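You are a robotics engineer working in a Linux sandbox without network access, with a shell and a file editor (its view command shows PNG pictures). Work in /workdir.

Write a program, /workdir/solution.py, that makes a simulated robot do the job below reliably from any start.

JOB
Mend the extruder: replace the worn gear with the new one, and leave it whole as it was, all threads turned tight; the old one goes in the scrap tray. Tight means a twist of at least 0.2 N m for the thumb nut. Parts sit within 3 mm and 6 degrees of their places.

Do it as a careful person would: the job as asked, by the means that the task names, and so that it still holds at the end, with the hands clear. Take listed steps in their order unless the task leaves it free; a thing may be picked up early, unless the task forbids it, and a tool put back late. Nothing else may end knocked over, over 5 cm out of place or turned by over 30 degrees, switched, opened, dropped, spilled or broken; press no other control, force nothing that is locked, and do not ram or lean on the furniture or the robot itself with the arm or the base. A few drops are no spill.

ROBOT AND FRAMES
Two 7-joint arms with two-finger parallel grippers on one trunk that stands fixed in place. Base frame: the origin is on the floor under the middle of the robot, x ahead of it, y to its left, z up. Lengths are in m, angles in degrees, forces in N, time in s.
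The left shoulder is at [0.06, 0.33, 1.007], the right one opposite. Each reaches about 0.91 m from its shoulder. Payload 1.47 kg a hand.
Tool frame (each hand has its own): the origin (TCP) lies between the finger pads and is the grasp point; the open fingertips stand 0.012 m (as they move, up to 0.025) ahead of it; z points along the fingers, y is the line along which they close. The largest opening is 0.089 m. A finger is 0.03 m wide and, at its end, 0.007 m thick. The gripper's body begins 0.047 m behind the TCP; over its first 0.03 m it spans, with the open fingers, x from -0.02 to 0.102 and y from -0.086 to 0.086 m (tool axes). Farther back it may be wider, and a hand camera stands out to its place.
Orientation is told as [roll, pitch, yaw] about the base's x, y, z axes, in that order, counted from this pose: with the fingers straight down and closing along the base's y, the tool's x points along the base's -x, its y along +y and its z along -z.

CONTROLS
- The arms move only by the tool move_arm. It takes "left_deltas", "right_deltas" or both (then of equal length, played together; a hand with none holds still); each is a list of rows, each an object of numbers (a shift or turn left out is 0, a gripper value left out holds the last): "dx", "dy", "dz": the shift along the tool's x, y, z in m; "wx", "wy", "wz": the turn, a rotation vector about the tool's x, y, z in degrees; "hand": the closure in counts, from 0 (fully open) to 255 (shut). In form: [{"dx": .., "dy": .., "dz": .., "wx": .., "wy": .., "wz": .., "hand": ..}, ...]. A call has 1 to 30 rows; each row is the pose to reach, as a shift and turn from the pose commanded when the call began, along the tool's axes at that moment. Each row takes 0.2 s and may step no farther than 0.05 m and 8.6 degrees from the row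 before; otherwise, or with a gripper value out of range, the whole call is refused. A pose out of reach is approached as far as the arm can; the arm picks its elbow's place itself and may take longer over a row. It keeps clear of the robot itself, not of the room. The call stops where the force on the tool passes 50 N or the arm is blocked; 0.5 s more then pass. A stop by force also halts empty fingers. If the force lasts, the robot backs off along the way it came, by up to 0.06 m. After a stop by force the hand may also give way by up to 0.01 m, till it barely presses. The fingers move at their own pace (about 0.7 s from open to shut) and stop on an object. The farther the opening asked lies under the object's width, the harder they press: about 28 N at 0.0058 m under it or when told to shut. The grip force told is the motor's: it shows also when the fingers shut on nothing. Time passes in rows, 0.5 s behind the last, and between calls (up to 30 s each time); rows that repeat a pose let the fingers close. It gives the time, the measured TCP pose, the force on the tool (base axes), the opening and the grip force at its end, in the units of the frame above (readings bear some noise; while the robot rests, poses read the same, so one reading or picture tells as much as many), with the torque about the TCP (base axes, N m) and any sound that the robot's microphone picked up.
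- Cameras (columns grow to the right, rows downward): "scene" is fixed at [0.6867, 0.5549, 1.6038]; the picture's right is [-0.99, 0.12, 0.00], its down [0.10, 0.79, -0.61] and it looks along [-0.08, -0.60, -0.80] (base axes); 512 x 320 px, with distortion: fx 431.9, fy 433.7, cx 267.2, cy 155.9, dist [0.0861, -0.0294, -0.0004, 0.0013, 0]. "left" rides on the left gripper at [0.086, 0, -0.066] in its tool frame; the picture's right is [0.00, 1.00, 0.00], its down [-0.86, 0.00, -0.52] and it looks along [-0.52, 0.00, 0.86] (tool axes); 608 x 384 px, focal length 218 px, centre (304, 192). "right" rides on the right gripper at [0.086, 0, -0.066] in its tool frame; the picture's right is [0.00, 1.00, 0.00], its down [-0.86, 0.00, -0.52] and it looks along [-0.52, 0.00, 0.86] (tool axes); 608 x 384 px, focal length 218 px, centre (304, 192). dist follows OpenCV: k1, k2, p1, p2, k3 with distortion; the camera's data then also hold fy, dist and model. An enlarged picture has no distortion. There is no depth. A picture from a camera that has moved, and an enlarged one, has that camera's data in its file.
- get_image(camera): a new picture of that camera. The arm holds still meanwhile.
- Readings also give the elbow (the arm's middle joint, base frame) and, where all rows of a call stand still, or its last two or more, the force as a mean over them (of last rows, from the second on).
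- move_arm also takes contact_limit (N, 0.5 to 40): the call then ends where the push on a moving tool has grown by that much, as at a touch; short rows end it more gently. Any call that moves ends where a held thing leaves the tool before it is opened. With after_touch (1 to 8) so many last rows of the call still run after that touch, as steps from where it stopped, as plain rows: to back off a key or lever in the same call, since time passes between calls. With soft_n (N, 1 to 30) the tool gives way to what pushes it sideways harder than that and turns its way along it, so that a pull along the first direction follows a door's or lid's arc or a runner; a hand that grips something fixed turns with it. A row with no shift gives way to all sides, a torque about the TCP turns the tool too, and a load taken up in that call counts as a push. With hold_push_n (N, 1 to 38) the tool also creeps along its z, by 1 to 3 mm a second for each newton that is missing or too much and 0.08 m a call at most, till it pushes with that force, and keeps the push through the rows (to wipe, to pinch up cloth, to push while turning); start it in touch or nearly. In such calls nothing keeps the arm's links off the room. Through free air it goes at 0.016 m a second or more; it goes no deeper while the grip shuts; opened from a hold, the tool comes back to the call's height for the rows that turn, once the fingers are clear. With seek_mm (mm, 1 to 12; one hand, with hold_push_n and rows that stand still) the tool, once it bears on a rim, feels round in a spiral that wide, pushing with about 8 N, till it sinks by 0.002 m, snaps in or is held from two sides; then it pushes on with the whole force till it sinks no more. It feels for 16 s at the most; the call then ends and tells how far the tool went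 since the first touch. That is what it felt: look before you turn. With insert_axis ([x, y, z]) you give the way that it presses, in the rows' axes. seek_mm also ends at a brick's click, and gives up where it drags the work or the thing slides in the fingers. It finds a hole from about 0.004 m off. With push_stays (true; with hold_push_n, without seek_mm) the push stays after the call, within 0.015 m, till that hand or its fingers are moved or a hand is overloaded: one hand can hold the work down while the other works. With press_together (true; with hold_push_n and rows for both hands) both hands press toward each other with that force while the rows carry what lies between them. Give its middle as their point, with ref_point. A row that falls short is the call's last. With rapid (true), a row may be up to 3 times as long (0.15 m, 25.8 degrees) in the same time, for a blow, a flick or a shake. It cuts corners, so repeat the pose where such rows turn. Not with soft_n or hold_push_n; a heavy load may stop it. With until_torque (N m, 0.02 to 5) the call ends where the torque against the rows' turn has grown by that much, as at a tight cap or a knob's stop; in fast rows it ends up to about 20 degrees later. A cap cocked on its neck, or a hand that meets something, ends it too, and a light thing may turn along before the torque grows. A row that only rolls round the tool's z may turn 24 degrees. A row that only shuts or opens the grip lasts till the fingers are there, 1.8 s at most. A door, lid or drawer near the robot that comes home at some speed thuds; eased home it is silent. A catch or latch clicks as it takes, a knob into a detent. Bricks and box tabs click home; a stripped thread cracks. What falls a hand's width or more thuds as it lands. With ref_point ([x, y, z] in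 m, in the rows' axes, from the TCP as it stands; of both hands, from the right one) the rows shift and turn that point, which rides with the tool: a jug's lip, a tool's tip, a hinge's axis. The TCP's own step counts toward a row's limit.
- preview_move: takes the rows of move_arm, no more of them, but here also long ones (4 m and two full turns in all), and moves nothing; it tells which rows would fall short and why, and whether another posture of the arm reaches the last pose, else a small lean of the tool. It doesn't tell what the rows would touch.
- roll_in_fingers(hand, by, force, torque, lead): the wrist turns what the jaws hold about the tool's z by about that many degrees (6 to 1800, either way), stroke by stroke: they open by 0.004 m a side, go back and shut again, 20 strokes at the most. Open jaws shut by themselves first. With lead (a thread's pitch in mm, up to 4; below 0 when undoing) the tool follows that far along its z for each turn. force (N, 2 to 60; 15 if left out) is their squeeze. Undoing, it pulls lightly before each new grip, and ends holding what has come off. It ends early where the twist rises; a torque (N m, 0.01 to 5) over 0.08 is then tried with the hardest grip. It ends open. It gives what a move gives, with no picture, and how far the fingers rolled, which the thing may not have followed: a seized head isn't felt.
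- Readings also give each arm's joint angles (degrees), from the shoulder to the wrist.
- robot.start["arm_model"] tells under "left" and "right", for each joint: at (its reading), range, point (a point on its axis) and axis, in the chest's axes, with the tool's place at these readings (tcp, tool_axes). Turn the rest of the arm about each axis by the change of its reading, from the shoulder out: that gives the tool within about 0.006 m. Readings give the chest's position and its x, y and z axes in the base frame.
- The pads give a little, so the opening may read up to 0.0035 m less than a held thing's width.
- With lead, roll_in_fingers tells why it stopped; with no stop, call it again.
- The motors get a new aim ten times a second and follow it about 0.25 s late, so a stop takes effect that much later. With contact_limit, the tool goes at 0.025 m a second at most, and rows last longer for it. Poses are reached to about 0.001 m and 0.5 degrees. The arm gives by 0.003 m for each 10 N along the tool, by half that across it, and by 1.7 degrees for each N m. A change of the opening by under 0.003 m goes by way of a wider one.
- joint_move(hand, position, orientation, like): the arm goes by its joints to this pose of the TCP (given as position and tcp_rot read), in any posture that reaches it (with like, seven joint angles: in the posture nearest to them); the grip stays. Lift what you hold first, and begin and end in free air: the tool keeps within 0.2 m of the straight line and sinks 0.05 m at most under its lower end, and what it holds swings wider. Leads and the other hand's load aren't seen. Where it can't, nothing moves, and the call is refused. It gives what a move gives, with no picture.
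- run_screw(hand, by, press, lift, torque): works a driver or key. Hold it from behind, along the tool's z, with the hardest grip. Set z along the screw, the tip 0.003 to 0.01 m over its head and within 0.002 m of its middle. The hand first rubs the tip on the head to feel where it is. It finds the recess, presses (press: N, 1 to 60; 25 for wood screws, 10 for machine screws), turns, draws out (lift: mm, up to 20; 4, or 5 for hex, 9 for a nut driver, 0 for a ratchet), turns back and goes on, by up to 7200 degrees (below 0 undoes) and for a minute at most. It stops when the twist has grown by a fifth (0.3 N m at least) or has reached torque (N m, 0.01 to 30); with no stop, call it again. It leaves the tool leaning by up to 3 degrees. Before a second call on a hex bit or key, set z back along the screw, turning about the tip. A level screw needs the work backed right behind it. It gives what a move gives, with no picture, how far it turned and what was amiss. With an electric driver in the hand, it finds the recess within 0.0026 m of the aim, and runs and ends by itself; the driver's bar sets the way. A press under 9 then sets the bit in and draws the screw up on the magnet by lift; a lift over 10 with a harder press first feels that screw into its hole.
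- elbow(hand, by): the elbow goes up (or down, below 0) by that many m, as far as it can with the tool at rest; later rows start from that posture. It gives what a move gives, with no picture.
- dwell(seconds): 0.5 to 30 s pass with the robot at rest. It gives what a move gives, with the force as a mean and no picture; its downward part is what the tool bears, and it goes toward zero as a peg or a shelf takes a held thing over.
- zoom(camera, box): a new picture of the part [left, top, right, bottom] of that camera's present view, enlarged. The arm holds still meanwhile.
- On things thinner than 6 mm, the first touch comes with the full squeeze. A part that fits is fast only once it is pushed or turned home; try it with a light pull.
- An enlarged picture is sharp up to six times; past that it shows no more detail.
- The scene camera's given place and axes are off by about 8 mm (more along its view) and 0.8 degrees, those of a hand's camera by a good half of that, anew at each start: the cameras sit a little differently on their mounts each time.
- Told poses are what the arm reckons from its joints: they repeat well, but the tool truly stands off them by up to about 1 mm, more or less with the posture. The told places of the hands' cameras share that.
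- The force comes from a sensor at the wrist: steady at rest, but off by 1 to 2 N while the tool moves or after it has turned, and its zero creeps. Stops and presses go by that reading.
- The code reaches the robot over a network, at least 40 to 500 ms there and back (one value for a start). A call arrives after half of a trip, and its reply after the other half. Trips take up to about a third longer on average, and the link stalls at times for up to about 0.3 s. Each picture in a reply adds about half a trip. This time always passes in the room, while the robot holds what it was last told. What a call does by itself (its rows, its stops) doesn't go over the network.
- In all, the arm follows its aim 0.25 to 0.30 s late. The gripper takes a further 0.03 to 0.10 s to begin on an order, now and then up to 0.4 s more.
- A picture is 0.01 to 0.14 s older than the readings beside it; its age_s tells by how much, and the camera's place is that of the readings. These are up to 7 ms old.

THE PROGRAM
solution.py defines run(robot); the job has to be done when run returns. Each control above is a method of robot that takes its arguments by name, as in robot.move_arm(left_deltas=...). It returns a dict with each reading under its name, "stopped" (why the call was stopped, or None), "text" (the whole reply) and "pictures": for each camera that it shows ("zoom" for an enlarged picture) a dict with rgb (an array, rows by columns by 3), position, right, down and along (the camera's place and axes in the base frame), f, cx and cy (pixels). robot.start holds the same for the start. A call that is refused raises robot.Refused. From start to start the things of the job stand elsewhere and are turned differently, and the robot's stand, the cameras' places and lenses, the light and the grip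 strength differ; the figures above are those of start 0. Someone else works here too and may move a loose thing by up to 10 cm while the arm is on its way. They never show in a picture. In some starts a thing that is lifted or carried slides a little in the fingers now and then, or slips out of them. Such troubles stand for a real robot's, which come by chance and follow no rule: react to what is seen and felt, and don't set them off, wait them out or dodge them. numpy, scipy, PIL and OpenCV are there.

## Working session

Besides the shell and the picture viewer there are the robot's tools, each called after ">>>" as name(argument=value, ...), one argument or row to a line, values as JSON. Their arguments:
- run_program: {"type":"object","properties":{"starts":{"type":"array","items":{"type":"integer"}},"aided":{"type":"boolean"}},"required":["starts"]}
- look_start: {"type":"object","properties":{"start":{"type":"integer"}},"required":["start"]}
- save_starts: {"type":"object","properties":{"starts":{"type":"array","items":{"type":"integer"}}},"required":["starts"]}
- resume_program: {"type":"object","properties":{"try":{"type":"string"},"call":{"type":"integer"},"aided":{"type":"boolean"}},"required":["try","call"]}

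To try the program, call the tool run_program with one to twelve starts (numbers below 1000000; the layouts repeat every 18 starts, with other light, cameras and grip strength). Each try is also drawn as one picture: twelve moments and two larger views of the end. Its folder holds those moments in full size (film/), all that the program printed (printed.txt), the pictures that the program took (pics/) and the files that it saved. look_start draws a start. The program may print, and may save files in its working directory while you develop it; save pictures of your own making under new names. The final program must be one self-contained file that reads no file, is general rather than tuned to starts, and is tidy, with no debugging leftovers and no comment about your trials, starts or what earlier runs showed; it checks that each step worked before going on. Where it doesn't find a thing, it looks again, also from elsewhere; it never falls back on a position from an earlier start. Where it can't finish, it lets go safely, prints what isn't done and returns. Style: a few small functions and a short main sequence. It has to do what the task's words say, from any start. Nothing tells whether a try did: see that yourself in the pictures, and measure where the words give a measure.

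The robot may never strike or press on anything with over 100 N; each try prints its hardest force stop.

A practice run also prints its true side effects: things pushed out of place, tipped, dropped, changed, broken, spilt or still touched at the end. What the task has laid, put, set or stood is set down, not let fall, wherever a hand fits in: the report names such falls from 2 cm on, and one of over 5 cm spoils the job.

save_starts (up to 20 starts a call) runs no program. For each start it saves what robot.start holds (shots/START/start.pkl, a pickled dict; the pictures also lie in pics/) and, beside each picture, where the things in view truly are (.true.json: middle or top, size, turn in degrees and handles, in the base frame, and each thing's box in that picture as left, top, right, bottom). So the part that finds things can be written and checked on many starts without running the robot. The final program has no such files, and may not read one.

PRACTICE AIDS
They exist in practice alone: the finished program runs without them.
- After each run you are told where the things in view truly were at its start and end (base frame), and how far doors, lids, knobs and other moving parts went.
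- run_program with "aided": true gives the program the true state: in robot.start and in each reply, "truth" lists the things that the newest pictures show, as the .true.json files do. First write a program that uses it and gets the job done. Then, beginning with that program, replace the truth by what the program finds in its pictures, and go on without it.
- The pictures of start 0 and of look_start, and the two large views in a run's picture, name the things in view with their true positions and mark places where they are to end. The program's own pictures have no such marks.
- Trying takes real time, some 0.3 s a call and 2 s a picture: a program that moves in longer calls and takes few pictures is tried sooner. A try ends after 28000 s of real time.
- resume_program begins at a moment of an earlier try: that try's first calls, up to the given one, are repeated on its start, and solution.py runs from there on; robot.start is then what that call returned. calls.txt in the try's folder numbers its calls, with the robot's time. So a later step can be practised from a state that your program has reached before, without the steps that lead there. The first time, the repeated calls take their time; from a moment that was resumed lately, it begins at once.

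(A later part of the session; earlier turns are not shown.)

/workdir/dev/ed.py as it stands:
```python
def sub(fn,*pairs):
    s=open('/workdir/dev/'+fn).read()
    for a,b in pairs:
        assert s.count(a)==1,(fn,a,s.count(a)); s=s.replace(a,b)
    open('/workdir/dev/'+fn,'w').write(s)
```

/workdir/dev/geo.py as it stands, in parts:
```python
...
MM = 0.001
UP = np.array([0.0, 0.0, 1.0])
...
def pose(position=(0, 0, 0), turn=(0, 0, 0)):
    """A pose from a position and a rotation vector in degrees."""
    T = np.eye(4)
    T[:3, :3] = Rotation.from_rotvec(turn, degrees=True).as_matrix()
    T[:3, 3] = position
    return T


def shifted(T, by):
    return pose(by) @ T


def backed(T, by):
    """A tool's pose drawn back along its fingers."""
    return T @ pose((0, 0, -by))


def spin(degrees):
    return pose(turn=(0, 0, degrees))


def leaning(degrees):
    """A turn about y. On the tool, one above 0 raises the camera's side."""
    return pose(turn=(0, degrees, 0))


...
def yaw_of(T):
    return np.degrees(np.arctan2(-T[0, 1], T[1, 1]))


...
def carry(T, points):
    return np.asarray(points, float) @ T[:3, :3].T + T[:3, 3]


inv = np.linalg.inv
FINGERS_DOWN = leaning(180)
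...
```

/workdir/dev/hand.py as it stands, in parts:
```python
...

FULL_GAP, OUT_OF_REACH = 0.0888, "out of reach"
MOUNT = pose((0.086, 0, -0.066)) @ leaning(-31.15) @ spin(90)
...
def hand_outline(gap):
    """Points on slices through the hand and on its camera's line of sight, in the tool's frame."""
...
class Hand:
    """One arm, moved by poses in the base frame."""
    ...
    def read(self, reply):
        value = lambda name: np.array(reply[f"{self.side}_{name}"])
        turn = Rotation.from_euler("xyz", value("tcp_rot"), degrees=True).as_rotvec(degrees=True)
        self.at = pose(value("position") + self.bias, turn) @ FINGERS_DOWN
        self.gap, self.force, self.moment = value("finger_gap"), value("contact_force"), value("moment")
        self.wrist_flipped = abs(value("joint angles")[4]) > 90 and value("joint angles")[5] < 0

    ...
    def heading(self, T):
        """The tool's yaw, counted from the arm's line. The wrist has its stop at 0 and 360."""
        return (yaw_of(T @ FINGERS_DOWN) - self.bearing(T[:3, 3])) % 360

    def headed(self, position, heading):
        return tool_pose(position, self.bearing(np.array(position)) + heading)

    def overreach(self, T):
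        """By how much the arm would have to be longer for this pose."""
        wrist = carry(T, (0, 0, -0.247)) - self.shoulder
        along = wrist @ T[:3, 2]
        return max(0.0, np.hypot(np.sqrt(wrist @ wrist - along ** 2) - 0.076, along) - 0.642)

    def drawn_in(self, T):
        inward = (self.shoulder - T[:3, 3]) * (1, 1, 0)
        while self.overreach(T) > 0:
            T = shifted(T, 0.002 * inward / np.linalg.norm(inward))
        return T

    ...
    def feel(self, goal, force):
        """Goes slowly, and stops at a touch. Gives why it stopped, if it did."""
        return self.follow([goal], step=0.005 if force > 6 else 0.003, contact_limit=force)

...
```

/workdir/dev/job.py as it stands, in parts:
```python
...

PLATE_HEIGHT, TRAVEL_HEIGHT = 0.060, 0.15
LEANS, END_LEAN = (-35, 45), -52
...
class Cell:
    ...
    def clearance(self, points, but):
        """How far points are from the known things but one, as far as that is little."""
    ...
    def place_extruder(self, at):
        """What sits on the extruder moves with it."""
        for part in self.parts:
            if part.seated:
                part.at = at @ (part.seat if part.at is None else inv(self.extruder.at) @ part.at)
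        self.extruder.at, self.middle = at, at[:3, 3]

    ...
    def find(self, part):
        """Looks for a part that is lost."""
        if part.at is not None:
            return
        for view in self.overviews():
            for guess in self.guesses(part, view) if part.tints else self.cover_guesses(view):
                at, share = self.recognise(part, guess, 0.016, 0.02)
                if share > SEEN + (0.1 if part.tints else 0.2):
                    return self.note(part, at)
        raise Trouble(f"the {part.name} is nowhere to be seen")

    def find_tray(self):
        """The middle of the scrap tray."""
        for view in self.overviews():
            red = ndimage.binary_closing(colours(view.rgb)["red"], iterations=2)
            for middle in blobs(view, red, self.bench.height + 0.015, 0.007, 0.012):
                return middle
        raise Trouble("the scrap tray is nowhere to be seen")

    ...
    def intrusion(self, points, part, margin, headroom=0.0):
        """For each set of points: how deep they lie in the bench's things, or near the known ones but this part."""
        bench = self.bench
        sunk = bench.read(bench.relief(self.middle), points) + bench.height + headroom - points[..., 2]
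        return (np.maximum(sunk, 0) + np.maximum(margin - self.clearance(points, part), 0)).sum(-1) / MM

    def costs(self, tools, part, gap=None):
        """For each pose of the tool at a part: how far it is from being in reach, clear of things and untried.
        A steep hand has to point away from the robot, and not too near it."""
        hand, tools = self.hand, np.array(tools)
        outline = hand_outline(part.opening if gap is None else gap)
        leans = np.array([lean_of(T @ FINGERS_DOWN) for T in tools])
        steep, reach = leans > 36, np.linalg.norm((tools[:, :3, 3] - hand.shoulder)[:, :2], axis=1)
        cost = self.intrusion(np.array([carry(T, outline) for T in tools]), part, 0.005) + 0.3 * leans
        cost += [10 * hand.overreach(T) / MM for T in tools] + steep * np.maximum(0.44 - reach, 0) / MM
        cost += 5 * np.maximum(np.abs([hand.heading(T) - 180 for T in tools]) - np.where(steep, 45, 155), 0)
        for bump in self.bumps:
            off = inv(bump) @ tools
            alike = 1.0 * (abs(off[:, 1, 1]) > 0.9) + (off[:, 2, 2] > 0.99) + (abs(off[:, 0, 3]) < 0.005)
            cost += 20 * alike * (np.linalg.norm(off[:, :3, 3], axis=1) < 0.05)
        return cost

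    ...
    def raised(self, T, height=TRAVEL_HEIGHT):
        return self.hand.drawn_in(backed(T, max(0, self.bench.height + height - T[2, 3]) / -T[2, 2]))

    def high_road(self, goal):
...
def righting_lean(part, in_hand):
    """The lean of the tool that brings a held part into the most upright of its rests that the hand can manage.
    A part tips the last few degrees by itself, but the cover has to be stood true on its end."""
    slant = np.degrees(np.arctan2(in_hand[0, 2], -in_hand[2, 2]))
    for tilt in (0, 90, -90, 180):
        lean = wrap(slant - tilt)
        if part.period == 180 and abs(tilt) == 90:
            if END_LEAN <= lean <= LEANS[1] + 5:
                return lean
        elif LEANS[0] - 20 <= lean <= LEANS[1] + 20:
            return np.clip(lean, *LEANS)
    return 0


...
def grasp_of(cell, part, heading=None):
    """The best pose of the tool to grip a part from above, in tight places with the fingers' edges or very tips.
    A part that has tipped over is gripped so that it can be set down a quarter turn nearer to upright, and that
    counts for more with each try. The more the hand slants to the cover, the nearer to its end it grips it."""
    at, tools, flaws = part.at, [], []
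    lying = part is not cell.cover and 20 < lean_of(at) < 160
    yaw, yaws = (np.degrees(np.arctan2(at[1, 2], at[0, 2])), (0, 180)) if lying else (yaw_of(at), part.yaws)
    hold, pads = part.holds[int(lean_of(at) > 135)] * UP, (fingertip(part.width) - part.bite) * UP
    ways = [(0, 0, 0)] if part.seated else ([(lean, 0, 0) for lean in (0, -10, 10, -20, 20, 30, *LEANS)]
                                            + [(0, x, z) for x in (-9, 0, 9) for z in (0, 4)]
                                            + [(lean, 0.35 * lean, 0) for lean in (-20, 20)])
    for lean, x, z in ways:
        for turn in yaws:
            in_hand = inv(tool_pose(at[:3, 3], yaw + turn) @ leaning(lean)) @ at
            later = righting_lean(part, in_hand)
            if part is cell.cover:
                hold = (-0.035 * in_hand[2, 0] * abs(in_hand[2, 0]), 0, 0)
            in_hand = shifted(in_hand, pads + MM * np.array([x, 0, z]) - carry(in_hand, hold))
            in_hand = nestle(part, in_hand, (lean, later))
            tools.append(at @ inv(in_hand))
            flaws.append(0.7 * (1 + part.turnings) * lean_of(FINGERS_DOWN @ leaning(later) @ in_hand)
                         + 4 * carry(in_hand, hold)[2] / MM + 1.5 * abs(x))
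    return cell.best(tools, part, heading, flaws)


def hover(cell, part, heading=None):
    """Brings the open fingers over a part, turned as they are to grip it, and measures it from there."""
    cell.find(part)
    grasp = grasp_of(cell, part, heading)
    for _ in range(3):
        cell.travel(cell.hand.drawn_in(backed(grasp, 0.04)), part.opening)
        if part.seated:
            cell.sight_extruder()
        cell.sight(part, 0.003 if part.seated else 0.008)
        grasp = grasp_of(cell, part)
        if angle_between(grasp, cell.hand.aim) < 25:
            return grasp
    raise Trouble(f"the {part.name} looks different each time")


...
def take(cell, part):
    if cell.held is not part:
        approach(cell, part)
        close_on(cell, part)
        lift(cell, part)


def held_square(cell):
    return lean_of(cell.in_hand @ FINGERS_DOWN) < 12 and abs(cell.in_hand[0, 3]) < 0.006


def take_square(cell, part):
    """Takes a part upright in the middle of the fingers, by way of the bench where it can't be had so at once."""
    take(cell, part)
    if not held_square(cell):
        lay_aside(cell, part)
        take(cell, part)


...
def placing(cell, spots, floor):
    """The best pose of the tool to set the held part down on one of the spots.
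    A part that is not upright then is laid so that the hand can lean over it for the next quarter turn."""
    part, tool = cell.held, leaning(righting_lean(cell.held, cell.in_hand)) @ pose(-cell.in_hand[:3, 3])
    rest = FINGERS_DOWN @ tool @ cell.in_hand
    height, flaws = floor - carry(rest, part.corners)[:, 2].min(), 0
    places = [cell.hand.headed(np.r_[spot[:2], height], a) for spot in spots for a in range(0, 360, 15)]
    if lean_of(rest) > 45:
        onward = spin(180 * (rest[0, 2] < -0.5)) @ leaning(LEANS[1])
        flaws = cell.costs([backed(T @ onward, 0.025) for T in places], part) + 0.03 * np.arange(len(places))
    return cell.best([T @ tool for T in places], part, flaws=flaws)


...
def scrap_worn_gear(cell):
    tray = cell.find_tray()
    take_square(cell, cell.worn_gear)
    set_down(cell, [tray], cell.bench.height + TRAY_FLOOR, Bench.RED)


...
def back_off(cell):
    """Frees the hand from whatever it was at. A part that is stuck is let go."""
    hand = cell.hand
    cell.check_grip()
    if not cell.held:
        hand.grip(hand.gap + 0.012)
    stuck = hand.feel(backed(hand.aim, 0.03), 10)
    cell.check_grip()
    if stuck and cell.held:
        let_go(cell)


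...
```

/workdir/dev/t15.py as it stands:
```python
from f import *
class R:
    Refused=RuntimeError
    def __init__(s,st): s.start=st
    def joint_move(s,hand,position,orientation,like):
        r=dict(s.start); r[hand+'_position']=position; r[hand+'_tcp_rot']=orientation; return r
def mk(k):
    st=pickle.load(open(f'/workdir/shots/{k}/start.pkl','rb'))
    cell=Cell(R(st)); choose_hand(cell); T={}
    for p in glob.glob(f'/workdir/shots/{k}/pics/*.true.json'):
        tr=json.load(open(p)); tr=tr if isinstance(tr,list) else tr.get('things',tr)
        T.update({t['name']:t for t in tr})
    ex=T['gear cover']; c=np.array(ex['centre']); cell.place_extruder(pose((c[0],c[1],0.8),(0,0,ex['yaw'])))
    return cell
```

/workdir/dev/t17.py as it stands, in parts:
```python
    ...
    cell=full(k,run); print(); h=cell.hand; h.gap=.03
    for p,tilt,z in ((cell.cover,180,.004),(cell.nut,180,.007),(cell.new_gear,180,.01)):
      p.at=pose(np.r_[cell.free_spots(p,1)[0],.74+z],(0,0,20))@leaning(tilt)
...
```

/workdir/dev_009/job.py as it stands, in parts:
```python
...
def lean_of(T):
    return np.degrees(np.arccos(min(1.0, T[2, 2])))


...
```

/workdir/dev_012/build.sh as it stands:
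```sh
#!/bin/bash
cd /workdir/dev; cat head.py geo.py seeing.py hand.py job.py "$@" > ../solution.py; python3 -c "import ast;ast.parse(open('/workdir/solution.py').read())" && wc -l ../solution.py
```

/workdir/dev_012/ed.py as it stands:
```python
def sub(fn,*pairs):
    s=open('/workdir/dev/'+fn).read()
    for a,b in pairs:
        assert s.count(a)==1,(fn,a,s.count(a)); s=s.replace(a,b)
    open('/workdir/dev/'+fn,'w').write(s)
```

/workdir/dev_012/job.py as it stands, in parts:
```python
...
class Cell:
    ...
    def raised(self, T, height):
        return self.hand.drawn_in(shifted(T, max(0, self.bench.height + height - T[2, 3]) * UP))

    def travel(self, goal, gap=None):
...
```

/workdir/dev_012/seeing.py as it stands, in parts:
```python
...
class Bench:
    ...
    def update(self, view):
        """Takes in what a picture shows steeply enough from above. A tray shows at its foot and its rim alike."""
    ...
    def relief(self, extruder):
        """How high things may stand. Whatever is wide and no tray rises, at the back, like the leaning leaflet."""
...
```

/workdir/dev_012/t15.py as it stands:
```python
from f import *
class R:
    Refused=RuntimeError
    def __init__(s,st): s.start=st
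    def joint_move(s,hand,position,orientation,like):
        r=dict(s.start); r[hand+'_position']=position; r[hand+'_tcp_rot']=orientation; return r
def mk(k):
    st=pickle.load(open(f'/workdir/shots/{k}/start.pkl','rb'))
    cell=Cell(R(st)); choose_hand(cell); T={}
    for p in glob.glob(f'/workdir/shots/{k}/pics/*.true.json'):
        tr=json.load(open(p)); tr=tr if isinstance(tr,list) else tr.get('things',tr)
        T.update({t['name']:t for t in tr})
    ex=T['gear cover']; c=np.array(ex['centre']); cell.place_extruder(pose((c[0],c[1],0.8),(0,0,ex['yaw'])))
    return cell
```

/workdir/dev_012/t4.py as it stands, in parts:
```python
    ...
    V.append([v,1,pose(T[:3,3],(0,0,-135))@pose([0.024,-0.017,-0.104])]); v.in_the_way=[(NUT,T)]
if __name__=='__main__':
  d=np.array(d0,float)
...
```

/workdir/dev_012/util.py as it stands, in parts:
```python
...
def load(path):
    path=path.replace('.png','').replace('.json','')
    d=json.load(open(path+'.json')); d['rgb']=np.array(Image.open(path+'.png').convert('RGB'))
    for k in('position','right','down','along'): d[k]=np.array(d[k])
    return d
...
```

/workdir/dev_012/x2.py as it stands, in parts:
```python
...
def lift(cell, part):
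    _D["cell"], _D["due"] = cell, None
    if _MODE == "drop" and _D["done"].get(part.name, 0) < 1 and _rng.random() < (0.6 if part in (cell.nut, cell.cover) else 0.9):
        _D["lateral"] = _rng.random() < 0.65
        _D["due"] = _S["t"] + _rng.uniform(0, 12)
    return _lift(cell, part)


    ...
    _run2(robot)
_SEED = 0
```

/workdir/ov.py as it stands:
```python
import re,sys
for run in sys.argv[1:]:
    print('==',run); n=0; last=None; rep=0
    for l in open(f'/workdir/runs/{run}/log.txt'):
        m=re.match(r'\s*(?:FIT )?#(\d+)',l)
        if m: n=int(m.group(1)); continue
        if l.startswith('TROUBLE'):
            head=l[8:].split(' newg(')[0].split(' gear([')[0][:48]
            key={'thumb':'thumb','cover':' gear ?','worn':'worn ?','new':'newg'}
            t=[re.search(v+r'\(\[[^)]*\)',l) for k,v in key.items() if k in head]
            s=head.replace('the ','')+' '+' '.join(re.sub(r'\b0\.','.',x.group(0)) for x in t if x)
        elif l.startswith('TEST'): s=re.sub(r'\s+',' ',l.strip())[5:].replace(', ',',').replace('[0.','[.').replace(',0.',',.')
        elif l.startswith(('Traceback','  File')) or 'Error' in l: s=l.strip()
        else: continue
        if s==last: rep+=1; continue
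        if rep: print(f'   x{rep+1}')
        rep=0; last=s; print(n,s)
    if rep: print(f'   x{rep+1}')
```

```bash
cd /workdir/dev; python3 - <<'EOF'
from ed import sub
sub('job.py',("onward = spin(180 * (rest[0, 2] < -0.5)) @ leaning(LEANS[1])","onward = leaning(LEANS[0] if rest[0, 2] < -0.5 else LEANS[1])"))
EOF
cat > rp.py <<'EOF'
from t15 import *
def replay(run,n):
    M=pickle.load(open(f'/workdir/runs/{run}/maps.pkl','rb'))
    n=min(M,key=lambda k:abs(k-n)); kind,height,parts,ex,bumps,(side,aim,sh)=M[n]
    cell=mk(int(run.split('start')[1])%18); cell.bench.kind=kind.astype(int); cell.bench.height=height
    if cell.hand.side!=side: cell.hand=Hand(cell.robot,side)
    cell.hand.shoulder=sh; cell.hand.aim=cell.hand.at=aim
    cell.place_extruder(ex)
    for p,(at,s) in zip(cell.parts,parts): p.at,p.seated=at,s
    return cell,bumps,n
sl=lambda T:np.degrees(np.arctan2(T[2,0],-T[2,2]))
if __name__=='__main__':
  for a in sys.argv[1:]:
    run,n,name=a.split(':'); cell,bumps,n=replay(run,int(n)); p=getattr(cell,name)
    print(run,n,'local',(inv(cell.extruder.at)@p.at)[:3,3]*1000,'tilt',lean_of(p.at))
    for k in range(3):
        G=grasp_of(cell,p); pts=carry(G,hand_outline(p.opening)); c=cell.clearance(pts,p); b=cell.bench
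        print(f'  lean {sl(G):.0f} h{cell.hand.heading(G):.0f} c{cell.costs([G],p)[0]:.0f} in_hand {(inv(G)@p.at)[:3,3]*1000} clear {c.min()*1000:.1f} at {hand_outline(p.opening)[c.argmin()]*1000} sunk {(b.read(b.relief(cell.middle),pts)+b.height-pts[:,2]).max()*1000:.1f}')
        cell.bumps.append(G)
EOF
cd ..; python3 ov.py 012_start4 012_start17 | cut -c1-150 | tail -32
```

```text
374 cover is not where it should be  gear([.421,.16,.744],-142.0,0)
380 found cover [420.5 161.9 742.8] tilt 1 ([.421,.16,.744],-142.0,0)
409 worn gear has slipped out of fingers worn([.607,.058,.81],-138.0,0)
422 found worn gear [608.3 58.9 811.7] tilt 0 ([.607,.058,.81],-138.0,0)
432 drop worn gear near [576.8 9.1 890.5]
434 worn gear has slipped out of fingers worn([.601,.018,.764],106.0,95)
458 found worn gear [603.6 18. 776.8] tilt 96 ([.601,.018,.764],106.0,95)
461 worn gear is not where it should be worn([.601,.018,.764],106.0,95)
471 found worn gear [603.7 19.4 769.7] tilt 94 ([.601,.018,.764],106.0,95)
477 hand did not get there (stopped in row 14 (l 
   x6
524 hand did not get there (stopped in row 15 (l 
   x7
== 012_start17
12 found new gear [615.9 159.6 749.8] tilt 1 ([.617,.16,.75],-20.0,0)
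77 drop thumb nut near [489.1 37.2 889. ]
79 thumb nut has slipped out of fingers thumb([.549,.06,.761],-30.0,180)
87 found thumb nut [547.3 59.3 764.1] tilt 179 ([.549,.06,.761],-30.0,180)
90 hand did not get there (stopped in row 13 (l 
98 fingers met something at thumb nut thumb([.549,.06,.761],-30.0,180)
104 hand did not get there (stopped in row 12 (l 
110 hand did not get there (stopped in row 14 (l 
   x2
121 hand did not get there (stopped in row 12 (l 
127 hand did not get there (stopped in row 13 (l 
133 hand did not get there (stopped in row 12 (l 
   x3
149 hand did not get there (stopped in row 14 (l 
154 hand did not get there (stopped in row 9 (le 
158 hand did not get there (stopped in row 11 (l 
162 hand did not get there (stopped in row 13 (l 
   x2
```

```bash
cd /workdir/dev; python3 rp.py 012_start4:477:worn_gear 012_start17:90:nut; cat > t20.py <<'EOF'
from rp import *
cell,_,_=replay('012_start17',90)
cell.cover.at=None;cell.worn_gear.at=None
E=cell.extruder.at
for name,z,tilt in (('nut',-41,0),('new_gear',-38,0),('new_gear',-37.5,95)):
  p=getattr(cell,name); cell.nut.at=None
  for x,y in ((34,0),(0,34),(-34,10),(-20,-34),(40,30),(-32,32),(-45,0),(0,-44)):
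    p.at=E@pose(MM*np.array((x,y,z)),(0,0,30))@leaning(tilt); p.seated=False
    G=grasp_of(cell,p); pts=carry(G,hand_outline(p.opening)); c=cell.clearance(pts,p); b=cell.bench
    print(name,tilt,x,y,f'  lean {sl(G):.0f} h{cell.hand.heading(G):.0f} c{cell.costs([G],p)[0]:.0f} in_hand {(inv(G)@p.at)[:3,3]*1000} clear {c.min()*1000:.1f} at {hand_outline(p.opening)[c.argmin()]*1000} sunk {(b.read(b.relief(cell.middle),pts)+b.height-pts[:,2]).max()*1000:.1f}')
EOF
python3 t20.py
```

```text
012_start4 477 local [ 33.3  23.4 -36.9] tilt 95.28128514909574
  lean -35 h52 c80 in_hand [-2.7  0.  24.8] clear -6.3 at [-15.   23.5  24.8] sunk -13.0
  lean -20 h53 c87 in_hand [-10.8  -0.   23.9] clear -1.1 at [-15.   23.5  24.8] sunk -13.5
  lean -0 h52 c95 in_hand [-14.    0.   24.7] clear -2.3 at [-15.   24.5 -17.2] sunk -23.1
012_start17 90 local [ -9.6 -42.5 -34.9] tilt 179.00056794270893
  lean -35 h332 c11 in_hand [ 3.9 -0.  23.4] clear 6.1 at [ 15.  -19.8  24.1] sunk -18.1
  lean -35 h312 c64 in_hand [ 3.8 -0.  23.5] clear -1.3 at [-15.   19.8  24.1] sunk -18.1
  lean 45 h183 c71 in_hand [-6.5  0.  22.4] clear -2.7 at [15.  27.2 24.1] sunk -17.9
nut 0 34 0   lean -0 h90 c27 in_hand [-9.  -0.  25.1] clear 1.1 at [-23.  14. -47.] sunk -19.9
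nut 0 0 34   lean -0 h157 c13 in_hand [-9.   0.  25.1] clear 1.9 at [-15.   19.8 -17.9] sunk -19.9
nut 0 -34 10   lean -20 h233 c39 in_hand [ 1.9 -0.  22.3] clear 0.8 at [ 15.  -19.8  24.1] sunk -12.8
nut 0 -20 -34   lean -10 h323 c28 in_hand [ 0.4  0.  21. ] clear 1.4 at [15.  19.8 24.1] sunk -13.4
nut 0 40 30   lean -10 h121 c12 in_hand [ 0.4 -0.  21. ] clear 2.7 at [  7.5 -19.8  24.1] sunk -13.4
nut 0 -32 32   lean -10 h204 c20 in_hand [ 0.4  0.  21. ] clear 1.4 at [ 15.  -19.8  24.1] sunk -13.4
nut 0 -45 0   lean -0 h251 c13 in_hand [-9.   0.  21.1] clear 3.9 at [-15.  -19.8  24.1] sunk -15.9
nut 0 0 -44   lean -10 h335 c18 in_hand [ 0.4  0.  21. ] clear 2.7 at [ 7.5 19.8 24.1] sunk -13.4
new_gear 0 34 0   lean -0 h90 c11 in_hand [-9.  -0.  26.2] clear 0.9 at [-15.   16.  -17.2] sunk -23.4
new_gear 0 0 34   lean -0 h167 c7 in_hand [-9.  -0.  26.2] clear 1.6 at [-15.   16.  -17.2] sunk -23.4
new_gear 0 -34 10   lean -0 h253 c9 in_hand [-9.   0.  26.2] clear 1.7 at [-23.   5. -47.] sunk -23.4
new_gear 0 -20 -34   lean -10 h323 c10 in_hand [ 0.9  0.  26.1] clear 2.8 at [-15.   16.   -1.2] sunk -20.9
new_gear 0 40 30   lean -0 h120 c0 in_hand [-0.   0.  26.2] clear 5.1 at [-15.   16.   -1.2] sunk -23.4
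new_gear 0 -32 32   lean -10 h194 c4 in_hand [ 0.9  0.  26.1] clear 4.6 at [-15.   16.   -1.2] sunk -20.9
new_gear 0 -45 0   lean -0 h262 c7 in_hand [ 0.   0.  26.2] clear 1.7 at [-23.  14. -47.] sunk -23.4
new_gear 0 0 -44   lean -20 h335 c6 in_hand [ 1.7  0.  25.9] clear 4.9 at [-15.   23.5  24.8] sunk -18.5
new_gear 95 34 0   lean -35 h111 c74 in_hand [-2.8  0.  24.8] clear -5.6 at [-15.  -23.5  24.8] sunk -12.4
new_gear 95 0 34   lean -35 h108 c208 in_hand [-2.8 -0.  24.8] clear -12.3 at [-15.   23.5  24.8] sunk -12.4
new_gear 95 -34 10   lean -0 h283 c159 in_hand [-4.   0.  24.8] clear -11.0 at [-15.  -29.   13.8] sunk -22.5
new_gear 95 -20 -34   lean -0 h283 c48 in_hand [-4.   0.  24.8] clear -2.5 at [-15.   16.   24.8] sunk -22.5
new_gear 95 40 30   lean -35 h112 c16 in_hand [-2.8  0.  24.8] clear 1.1 at [ 15.  -16.   24.8] sunk -12.4
new_gear 95 -32 32   lean -0 h284 c181 in_hand [-4.   0.  24.8] clear -8.6 at [-15.  -29.   13.8] sunk -22.5
new_gear 95 -45 0   lean -0 h282 c17 in_hand [-4.   0.  24.8] clear 1.3 at [-15.  -29.   13.8] sunk -22.5
new_gear 95 0 -44   lean -0 h285 c93 in_hand [-4.   0.  24.8] clear -7.6 at [-15.   29.   13.8] sunk -22.5
```

```bash
cd /workdir/dev; python3 - <<'EOF'
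from ed import sub
sub('job.py',
("""        return (np.maximum(sunk, 0) + np.maximum(margin - self.clearance(points, part), 0)).sum(-1) / MM
""","""        clear = self.clearance(points, part)
        return np.maximum([sunk, margin - clear, 8 * (MM - clear)], 0).sum(0).sum(-1) / MM
"""),
("""    slant = np.degrees(np.arctan2(in_hand[0, 2], -in_hand[2, 2]))
    for tilt in (0, 90, -90, 180):
""","""    slant = np.degrees(np.arctan2(in_hand[0, 2], -in_hand[2, 2]))
    for tilt in (0, 90, -90, 180) if abs(in_hand[1, 2]) < 0.7 else ():
"""),
("""    yaw, yaws = (np.degrees(np.arctan2(at[1, 2], at[0, 2])), (0, 180)) if lying else (yaw_of(at), part.yaws)
""","""    yaw = np.degrees(np.arctan2(at[1, 2], at[0, 2])) if lying else yaw_of(at)
    yaws = range(0, 360, 180 if part is cell.nut else 90) if lying else part.yaws
"""),
("""            in_hand = shifted(in_hand, pads + MM * np.array([x, 0, z]) - carry(in_hand, hold))
""","""            in_hand = shifted(in_hand, pads + MM * np.array([x, 0, z]) - carry(in_hand, hold) * (1, 0, 1))
"""),
("""    counts for more with each try. The more the hand slants to the cover, the nearer to its end it grips it.""",
"""    counts for more with each try; where its sides are not free, a gear is gripped by its ends.
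    The more the hand slants to the cover, the nearer to its end it grips it."""),
("""        onward = leaning(LEANS[0] if rest[0, 2] < -0.5 else LEANS[1])
""","""        onward = spin(90 * (abs(rest[1, 2]) > 0.7)) @ leaning(LEANS[int(rest[1, 2] - rest[0, 2] < 0.5)])
"""),
("""        if part.at is not None:
            return
""","""        if part.at is not None:
            return
        part.turnings = 0
"""),
)
EOF
grep -n "in_hand = inv(tool_pose" -A6 job.py; python3 t20.py | tail -16
```

```text
401:            in_hand = inv(tool_pose(at[:3, 3], yaw + turn) @ leaning(lean)) @ at
402-            later = righting_lean(part, in_hand)
403-            if part is cell.cover:
404-                hold = (-0.035 * in_hand[2, 0] * abs(in_hand[2, 0]), 0, 0)
405-            in_hand = shifted(in_hand, pads + MM * np.array([x, 0, z]) - carry(in_hand, hold) * (1, 0, 1))
406-            in_hand = nestle(part, in_hand, (lean, later))
407-            tools.append(at @ inv(in_hand))
new_gear 0 34 0   lean -0 h90 c13 in_hand [-9.  -0.  26.2] clear 0.9 at [-15.   16.  -17.2] sunk -23.4
new_gear 0 0 34   lean -0 h167 c7 in_hand [-9.   0.  26.2] clear 1.6 at [-15.   16.  -17.2] sunk -23.4
new_gear 0 -34 10   lean -0 h253 c9 in_hand [-9.   0.  26.2] clear 1.7 at [-23.   5. -47.] sunk -23.4
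new_gear 0 -20 -34   lean -10 h323 c10 in_hand [ 0.9 -0.  26.1] clear 2.8 at [-15.   16.   -1.2] sunk -20.9
new_gear 0 40 30   lean -0 h120 c0 in_hand [-0.   0.  26.2] clear 5.1 at [-15.   16.   -1.2] sunk -23.4
new_gear 0 -32 32   lean -10 h194 c4 in_hand [ 0.9  0.  26.1] clear 4.6 at [-15.   16.   -1.2] sunk -20.9
new_gear 0 -45 0   lean -0 h262 c7 in_hand [-0.   0.  26.2] clear 1.7 at [-23.  14. -47.] sunk -23.4
new_gear 0 0 -44   lean -20 h335 c6 in_hand [ 1.7  0.  25.9] clear 4.9 at [-15.   23.5  24.8] sunk -18.5
new_gear 95 34 0   lean -0 h111 c21 in_hand [-14.    0.   24.8] clear 1.6 at [-15.  -22.5  13.8] sunk -22.5
new_gear 95 0 34   lean -20 h197 c297 in_hand [-6.1  0.  22.2] clear -5.3 at [-15.  -23.5  24.8] sunk -12.9
new_gear 95 -34 10   lean -20 h193 c402 in_hand [-6.1  0.  22.2] clear -7.2 at [-15.   23.5  24.8] sunk -12.9
new_gear 95 -20 -34   lean -0 h283 c136 in_hand [-4.   0.  24.8] clear -2.5 at [-15.   16.   24.8] sunk -22.5
new_gear 95 40 30   lean -35 h112 c16 in_hand [-2.8  0.  24.8] clear 1.1 at [ 15.  -16.   24.8] sunk -12.4
new_gear 95 -32 32   lean -10 h194 c6 in_hand [-0.1  0.  20.8] clear 4.0 at [ 15.  -16.   24.8] sunk -16.0
new_gear 95 -45 0   lean -0 h282 c17 in_hand [-4.   0.  24.8] clear 1.3 at [-15.  -29.   13.8] sunk -22.5
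new_gear 95 0 -44   lean 20 h195 c19 in_hand [ 6.1  0.  22.2] clear 0.9 at [-15.   23.5  24.8] sunk -12.9
```

```bash
cd /workdir; python3 - <<'EOF'
import json,glob
for k in (0,5,12):
    T={}
    for p in glob.glob(f'/workdir/shots/{k}/pics/*.true.json'):
        tr=json.load(open(p)); tr=tr if isinstance(tr,list) else tr.get('things',tr)
        T.update({t['name']:t for t in tr})
    print({n:t.get('size') for n,t in T.items() if 'tray' in n})
EOF
grep -h "set_down" runs/011_start*/log.txt | grep "FIT" | grep worn | grep -v sight_held | awk '{print $6,$7,$8,$9,$10}' | head -12; grep -h -o "scrap tray middle[^;]*" -r runs/011_start18/*.txt | head -2
```

```text
{'scrap tray': [0.085, 0.11, 0.018]}
{'scrap tray': [0.085, 0.11, 0.018]}
{'scrap tray': [0.085, 0.11, 0.018], 'spares tray': [0.085, 0.11, 0.01]}
0.80 at [602.2 -58.8 753.8]
0.66 at [611.2 -57.5 740.7]
0.82 at [495.2 -95.3 752.6]
0.61 at [503.9 -95.2 739.8]
0.81 at [532.2 -57.6 753.1]
0.68 at [540.6 -56.6 740.8]
0.83 at [567.5 -94. 753.4]
0.66 at [568. -94.1 742.3]
0.81 at [533.4 -59.9 753.5]
0.67 at [542. -61.5 741.2]
0.84 at [ 568.2 -165.4
0.67 at [ 560.1 -167.9
```

```bash
cd /workdir/dev; python3 - <<'EOF'
from ed import sub
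sub('job.py',
("""    tray = cell.find_tray()
    take_square(cell, cell.worn_gear)
""","""    worn, tray = cell.worn_gear, cell.find_tray()
    if worn.at is None:
        hover(cell, worn)
        if np.linalg.norm((worn.at[:3, 3] - tray)[:2]) < 0.045:
            return
    take(cell, worn)
"""),
('''def take_square(cell, part):
    """Takes a part upright in the middle of the fingers, by way of the bench where it can't be had so at once."""
    take(cell, part)
    if not held_square(cell):
''','''def take_square(cell, part):
    """Takes a part upright in the middle of the fingers, by way of the bench where it can't be had so at once."""
    take(cell, part)
    if lean_of(cell.in_hand @ FINGERS_DOWN) > 12 or abs(cell.in_hand[0, 3]) > 0.006:
'''),
('''def held_square(cell):
    return lean_of(cell.in_hand @ FINGERS_DOWN) < 12 and abs(cell.in_hand[0, 3]) < 0.006


''',''))
sub('x2.py',('_rng.random() < 0.65','_rng.random() < 0.5'),('_SEED = 0','_SEED = 1\nattempt.__defaults__ = (8,)'))
EOF
grep -n "def travel" -A16 job.py; ./build.sh dbg.py x2.py
```

```text
329:    def travel(self, goal, gap=None):
330-        """Over everything, and carefully down to the goal. An arm that has got tangled is unfolded anew."""
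331-        hand, step = self.hand, 0.025 if self.held else 0.04
332-        way = self.low_road(goal) if self.held else self.high_road(goal)
333-        cut_short = gap is not None and hand.follow(way[:1], step) or hand.follow(way, step, gap)
334-        if cut_short == OUT_OF_REACH or not cut_short and hand.wrist_flipped:
335-            hand.follow([self.raised(hand.aim, 0.22)], step)
336-            hand.unfold(self.raised(goal, 0.22))
337-            cut_short = hand.follow(way[-1:], step, gap)
338-        cut_short = cut_short or way[-1][2, 3] > goal[2, 3] + MM and hand.feel(goal, 8)
339-        self.check_grip()
340-        if cut_short:
341-            self.bumps.append(goal)
342-            raise Trouble(f"the hand did not get there ({cut_short})")
343-
344-    def free_spots(self, part, count):
345-        """The handiest places of bare bench for a part, well apart from each other and from where the hand failed."""
1548 ../solution.py
```

```bash
cd /workdir/dev; python3 - <<'EOF'
from ed import sub
sub('job.py',
("""        return self.hand.drawn_in(backed(T, max(0, self.bench.height + height - T[2, 3]) / -T[2, 2]))
""","""        return self.hand.drawn_in(shifted(T, max(0, self.bench.height + height - T[2, 3]) * UP))
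"""),
("""        steep, reach = leans > 36, np.linalg.norm((tools[:, :3, 3] - hand.shoulder)[:, :2], axis=1)
""",""),
("""        cost += [10 * hand.overreach(T) / MM for T in tools] + steep * np.maximum(0.44 - reach, 0) / MM
""","""        cost += [(10 * hand.overreach(T) + hand.cramp(T)) / MM for T in tools]
"""),
("np.where(steep, 45, 155)","np.where(leans > 36, 45, 155)"),
("A steep hand has to point away from the robot, and not too near it.","A steep hand has to point away from the robot."),
("cell.hand.drawn_in(backed(grasp, 0.04))","cell.hand.drawn_in(backed(grasp, HOVER))"),
("hand.feel(backed(hand.aim, 0.03), 10)","hand.feel(backed(hand.aim, HOVER), 10)"),
("PLATE_HEIGHT, TRAVEL_HEIGHT = 0.060, 0.15","PLATE_HEIGHT, TRAVEL_HEIGHT, HOVER = 0.060, 0.15, 0.044"),
)
sub('hand.py',
('''    def drawn_in(self, T):''','''    def cramp(self, T):
        """By how much the wrist would come too near the shoulder."""
        return max(0.0, 0.29 - np.linalg.norm((carry(T, WRIST) - self.shoulder)[:2]))

    def drawn_in(self, T):'''),
("wrist = carry(T, (0, 0, -0.247)) - self.shoulder","wrist = carry(T, WRIST) - self.shoulder"),
('FULL_GAP, OUT_OF_REACH = 0.0888, "out of reach"','FULL_GAP, WRIST, OUT_OF_REACH = 0.0888, (0, 0, -0.247), "out of reach"'))
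EOF
python3 t17.py | grep grasp | cut -c1-130; ./build.sh dbg.py x2.py
```

```text
0 cover grasp lean -0 h50 c0 in_hand [ 0.   0.  19.5] -> r0.55 lean -0 h150 c0 over 0 tilt 180 at[532.  56. 744.] cpu 0.3 0.1 [770
0 cover grasp lean 45 h148 c14 in_hand [ 4.7  0.  35.7] -> r0.51 lean -45 h151 c14 over 0 tilt 90 at[508.  88. 774.] cpu 0.3 0.1 [
0 cover grasp lean -35 h329 c11 in_hand [13.5 -0.  38.7] -> r0.46 lean 45 h212 c13 over 0 tilt 10 at[440.   64.  749.8] cpu 0.2 0.
0 thumb nut grasp lean 45 h224 c13 in_hand [-6.7 -0.  22.5] -> r0.55 lean -35 h209 c11 over 0 tilt 100 at[568. 108. 754.] cpu 0.7 
0 thumb nut grasp lean -35 h31 c11 in_hand [-5.1 -0.  22.6] -> r0.46 lean 45 h149 c13 over 0 tilt 10 at[464.  120.  748.1] cpu 0.2
0 new gear grasp lean -35 h146 c11 in_hand [ 1.5  0.  26. ] -> r0.56 lean 45 h149 c15 over 0 tilt 100 at[564.   92.  750.5] cpu 0.
0 new gear grasp lean -35 h151 c11 in_hand [-2.8  0.  24.8] -> r0.64 lean 45 h149 c13 over 0 tilt 15 at[700.  272.  752.2] cpu 0.2
5 cover grasp lean 45 h161 c13 in_hand [ 4.7  0.  35.7] -> r0.51 lean -45 h209 c14 over 0 tilt 90 at[488. -56. 774.] cpu 0.2 0.1 [
5 cover grasp lean -35 h31 c11 in_hand [13.5  0.  38.7] -> r0.46 lean 45 h148 c14 over 0 tilt 10 at[424.  -48.  749.8] cpu 0.1 0.1
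5 thumb nut grasp lean 45 h165 c13 in_hand [-6.7  0.  22.5] -> r0.54 lean -35 h209 c11 over 0 tilt 100 at[520. -48. 754.] cpu 0.6 
5 thumb nut grasp lean -35 h31 c11 in_hand [-5.1 -0.  22.6] -> r0.45 lean 45 h149 c14 over 0 tilt 10 at[436.  -80.  748.1] cpu 0.2
5 new gear grasp lean 45 h148 c13 in_hand [-3.5  0.  24.7] -> r0.54 lean -35 h209 c11 over 0 tilt 100 at[524.  -48.  750.5] cpu 0.
5 new gear grasp lean -35 h31 c10 in_hand [-2.7  0.  24.8] -> r0.45 lean 45 h149 c14 over 0 tilt 15 at[440.  -80.  752.2] cpu 0.2 
12 cover grasp lean -0 h163 c0 in_hand [ 0.   0.  19.5] -> r0.49 lean -0 h165 c0 over 0 tilt 180 at[324.  88. 744.] cpu 0.2 0.1 [7
12 cover grasp lean 45 h164 c13 in_hand [ 4.7 -0.  35.7] -> r0.49 lean -45 h166 c14 over 0 tilt 90 at[324.  88. 774.] cpu 0.2 0.1 
12 cover grasp lean 45 h165 c13 in_hand [-12.4   0.   31.9] -> r0.52 lean -35 h166 c11 over 0 tilt 10 at[316.  128.  749.8] cpu 0.
12 thumb nut grasp lean 45 h224 c13 in_hand [-6.7  0.  22.5] -> r0.51 lean -35 h209 c11 over 0 tilt 100 at[376.  68. 754.] cpu 0.6
12 thumb nut grasp lean -35 h31 c11 in_hand [-5.1  0.  22.6] -> r0.44 lean 45 h149 c13 over 0 tilt 10 at[300.   36.  748.1] cpu 0.
12 new gear grasp lean -35 h54 c11 in_hand [ 1.5  0.  26. ] -> r0.51 lean 45 h149 c15 over 0 tilt 100 at[380.   68.  750.5] cpu 0.
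12 new gear grasp lean -35 h151 c11 in_hand [-2.7  0.  24.8] -> r0.55 lean 45 h149 c13 over 0 tilt 15 at[340.  144.  752.2] cpu 0.
1551 ../solution.py
```

```bash
cd /workdir/dev; python3 - <<'EOF'
from ed import sub
sub('job.py',
("""    height, flaws = floor - carry(rest, part.corners)[:, 2].min(), 0
    places = [cell.hand.headed(np.r_[spot[:2], height], a) for spot in spots for a in range(0, 360, 15)]
""","""    height = floor - carry(rest, part.corners)[:, 2].min()
    places = [cell.hand.headed(np.r_[spot[:2], height], a) for spot in spots for a in range(0, 360, 15)]
    flaws = np.arange(len(spots)).repeat(24).astype(float)
"""),
("flaws = cell.costs([backed(T @ onward, 0.025) for T in places], part) + 0.03 * np.arange(len(places))","flaws += cell.costs([backed(T @ onward, 0.025) for T in places], part)"),
("+ 4 * carry(in_hand, hold)[2] / MM + 1.5 * abs(x))","+ 4 * carry(in_hand, hold)[2] / MM + 1.5 * abs(x) + max(0, -20 - lean))"))
EOF
python3 t17.py | grep grasp | cut -c1-130; ./build.sh dbg.py x2.py
```

```text
0 cover grasp lean -0 h50 c0 in_hand [ 0.   0.  19.5] -> r0.55 lean -0 h150 c0 over 0 tilt 180 at[532.  56. 744.] cpu 0.3 0.1 [770
0 cover grasp lean 45 h148 c14 in_hand [ 4.7  0.  35.7] -> r0.51 lean -45 h151 c14 over 0 tilt 90 at[508.  88. 774.] cpu 0.3 0.1 [
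0 cover grasp lean 45 h149 c13 in_hand [-12.4   0.   31.9] -> r0.55 lean -35 h151 c11 over 0 tilt 10 at[532.   56.  749.8] cpu 0.2
0 thumb nut grasp lean 45 h163 c13 in_hand [-6.7 -0.  22.5] -> r0.55 lean -35 h151 c11 over 0 tilt 100 at[568. 108. 754.] cpu 0.7 
0 thumb nut grasp lean 45 h149 c13 in_hand [ 2.5  0.  23.3] -> r0.55 lean -35 h151 c11 over 0 tilt 10 at[568.  108.  748.1] cpu 0.
0 new gear grasp lean -35 h146 c11 in_hand [ 1.5  0.  26. ] -> r0.56 lean 45 h149 c15 over 0 tilt 100 at[564.   92.  750.5] cpu 0.
0 new gear grasp lean -35 h151 c11 in_hand [-2.8  0.  24.8] -> r0.56 lean 45 h149 c13 over 0 tilt 15 at[564.   92.  752.2] cpu 0.3
5 cover grasp lean 45 h161 c13 in_hand [ 4.7  0.  35.7] -> r0.51 lean -45 h209 c14 over 0 tilt 90 at[488. -56. 774.] cpu 0.3 0.1 [
5 cover grasp lean 45 h211 c13 in_hand [-12.4  -0.   31.9] -> r0.58 lean -35 h223 c11 over 0 tilt 10 at[516.   24.  749.8] cpu 0.2
5 thumb nut grasp lean -35 h224 c11 in_hand [ 4.1  0.  23.5] -> r0.54 lean 45 h211 c14 over 0 tilt 100 at[520. -48. 754.] cpu 0.8 
5 thumb nut grasp lean -35 h209 c10 in_hand [-5.1  0.  22.6] -> r0.58 lean 45 h211 c13 over 0 tilt 10 at[532.   -0.  748.1] cpu 0.
5 new gear grasp lean 45 h209 c14 in_hand [-3.5  0.  24.7] -> r0.54 lean -35 h209 c11 over 0 tilt 100 at[524.  -48.  750.5] cpu 0.
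5 new gear grasp lean 45 h211 c14 in_hand [ 0.7 -0.  26. ] -> r0.54 lean -35 h209 c11 over 0 tilt 15 at[524.  -48.  752.2] cpu 0.3
12 cover grasp lean -0 h163 c0 in_hand [ 0.   0.  19.5] -> r0.49 lean -0 h165 c0 over 0 tilt 180 at[324.  88. 744.] cpu 0.3 0.1 [7
12 cover grasp lean 45 h164 c13 in_hand [ 4.7 -0.  35.7] -> r0.49 lean -45 h166 c14 over 0 tilt 90 at[324.  88. 774.] cpu 0.3 0.1 
12 cover grasp lean 45 h165 c13 in_hand [-12.4   0.   31.9] -> r0.40 lean -35 h166 c11 over 0 tilt 10 at[380.  -88.  749.8] cpu 0.
12 thumb nut grasp lean -35 h163 c10 in_hand [ 4.1  0.  23.5] -> r0.51 lean 45 h164 c13 over 0 tilt 100 at[376.  68. 754.] cpu 0.9
12 thumb nut grasp lean -35 h165 c10 in_hand [-5.1  0.  22.6] -> r0.51 lean 45 h165 c13 over 0 tilt 10 at[376.   68.  748.1] cpu 0
12 new gear grasp lean 45 h224 c13 in_hand [-3.5  0.  24.7] -> r0.51 lean -35 h209 c11 over 0 tilt 100 at[380.   68.  750.5] cpu 0
12 new gear grasp lean 45 h211 c13 in_hand [ 0.7  0.  26. ] -> r0.67 lean -35 h269 c11 over 0 tilt 15 at[592.   76.  752.2] cpu 0.
1552 ../solution.py
```

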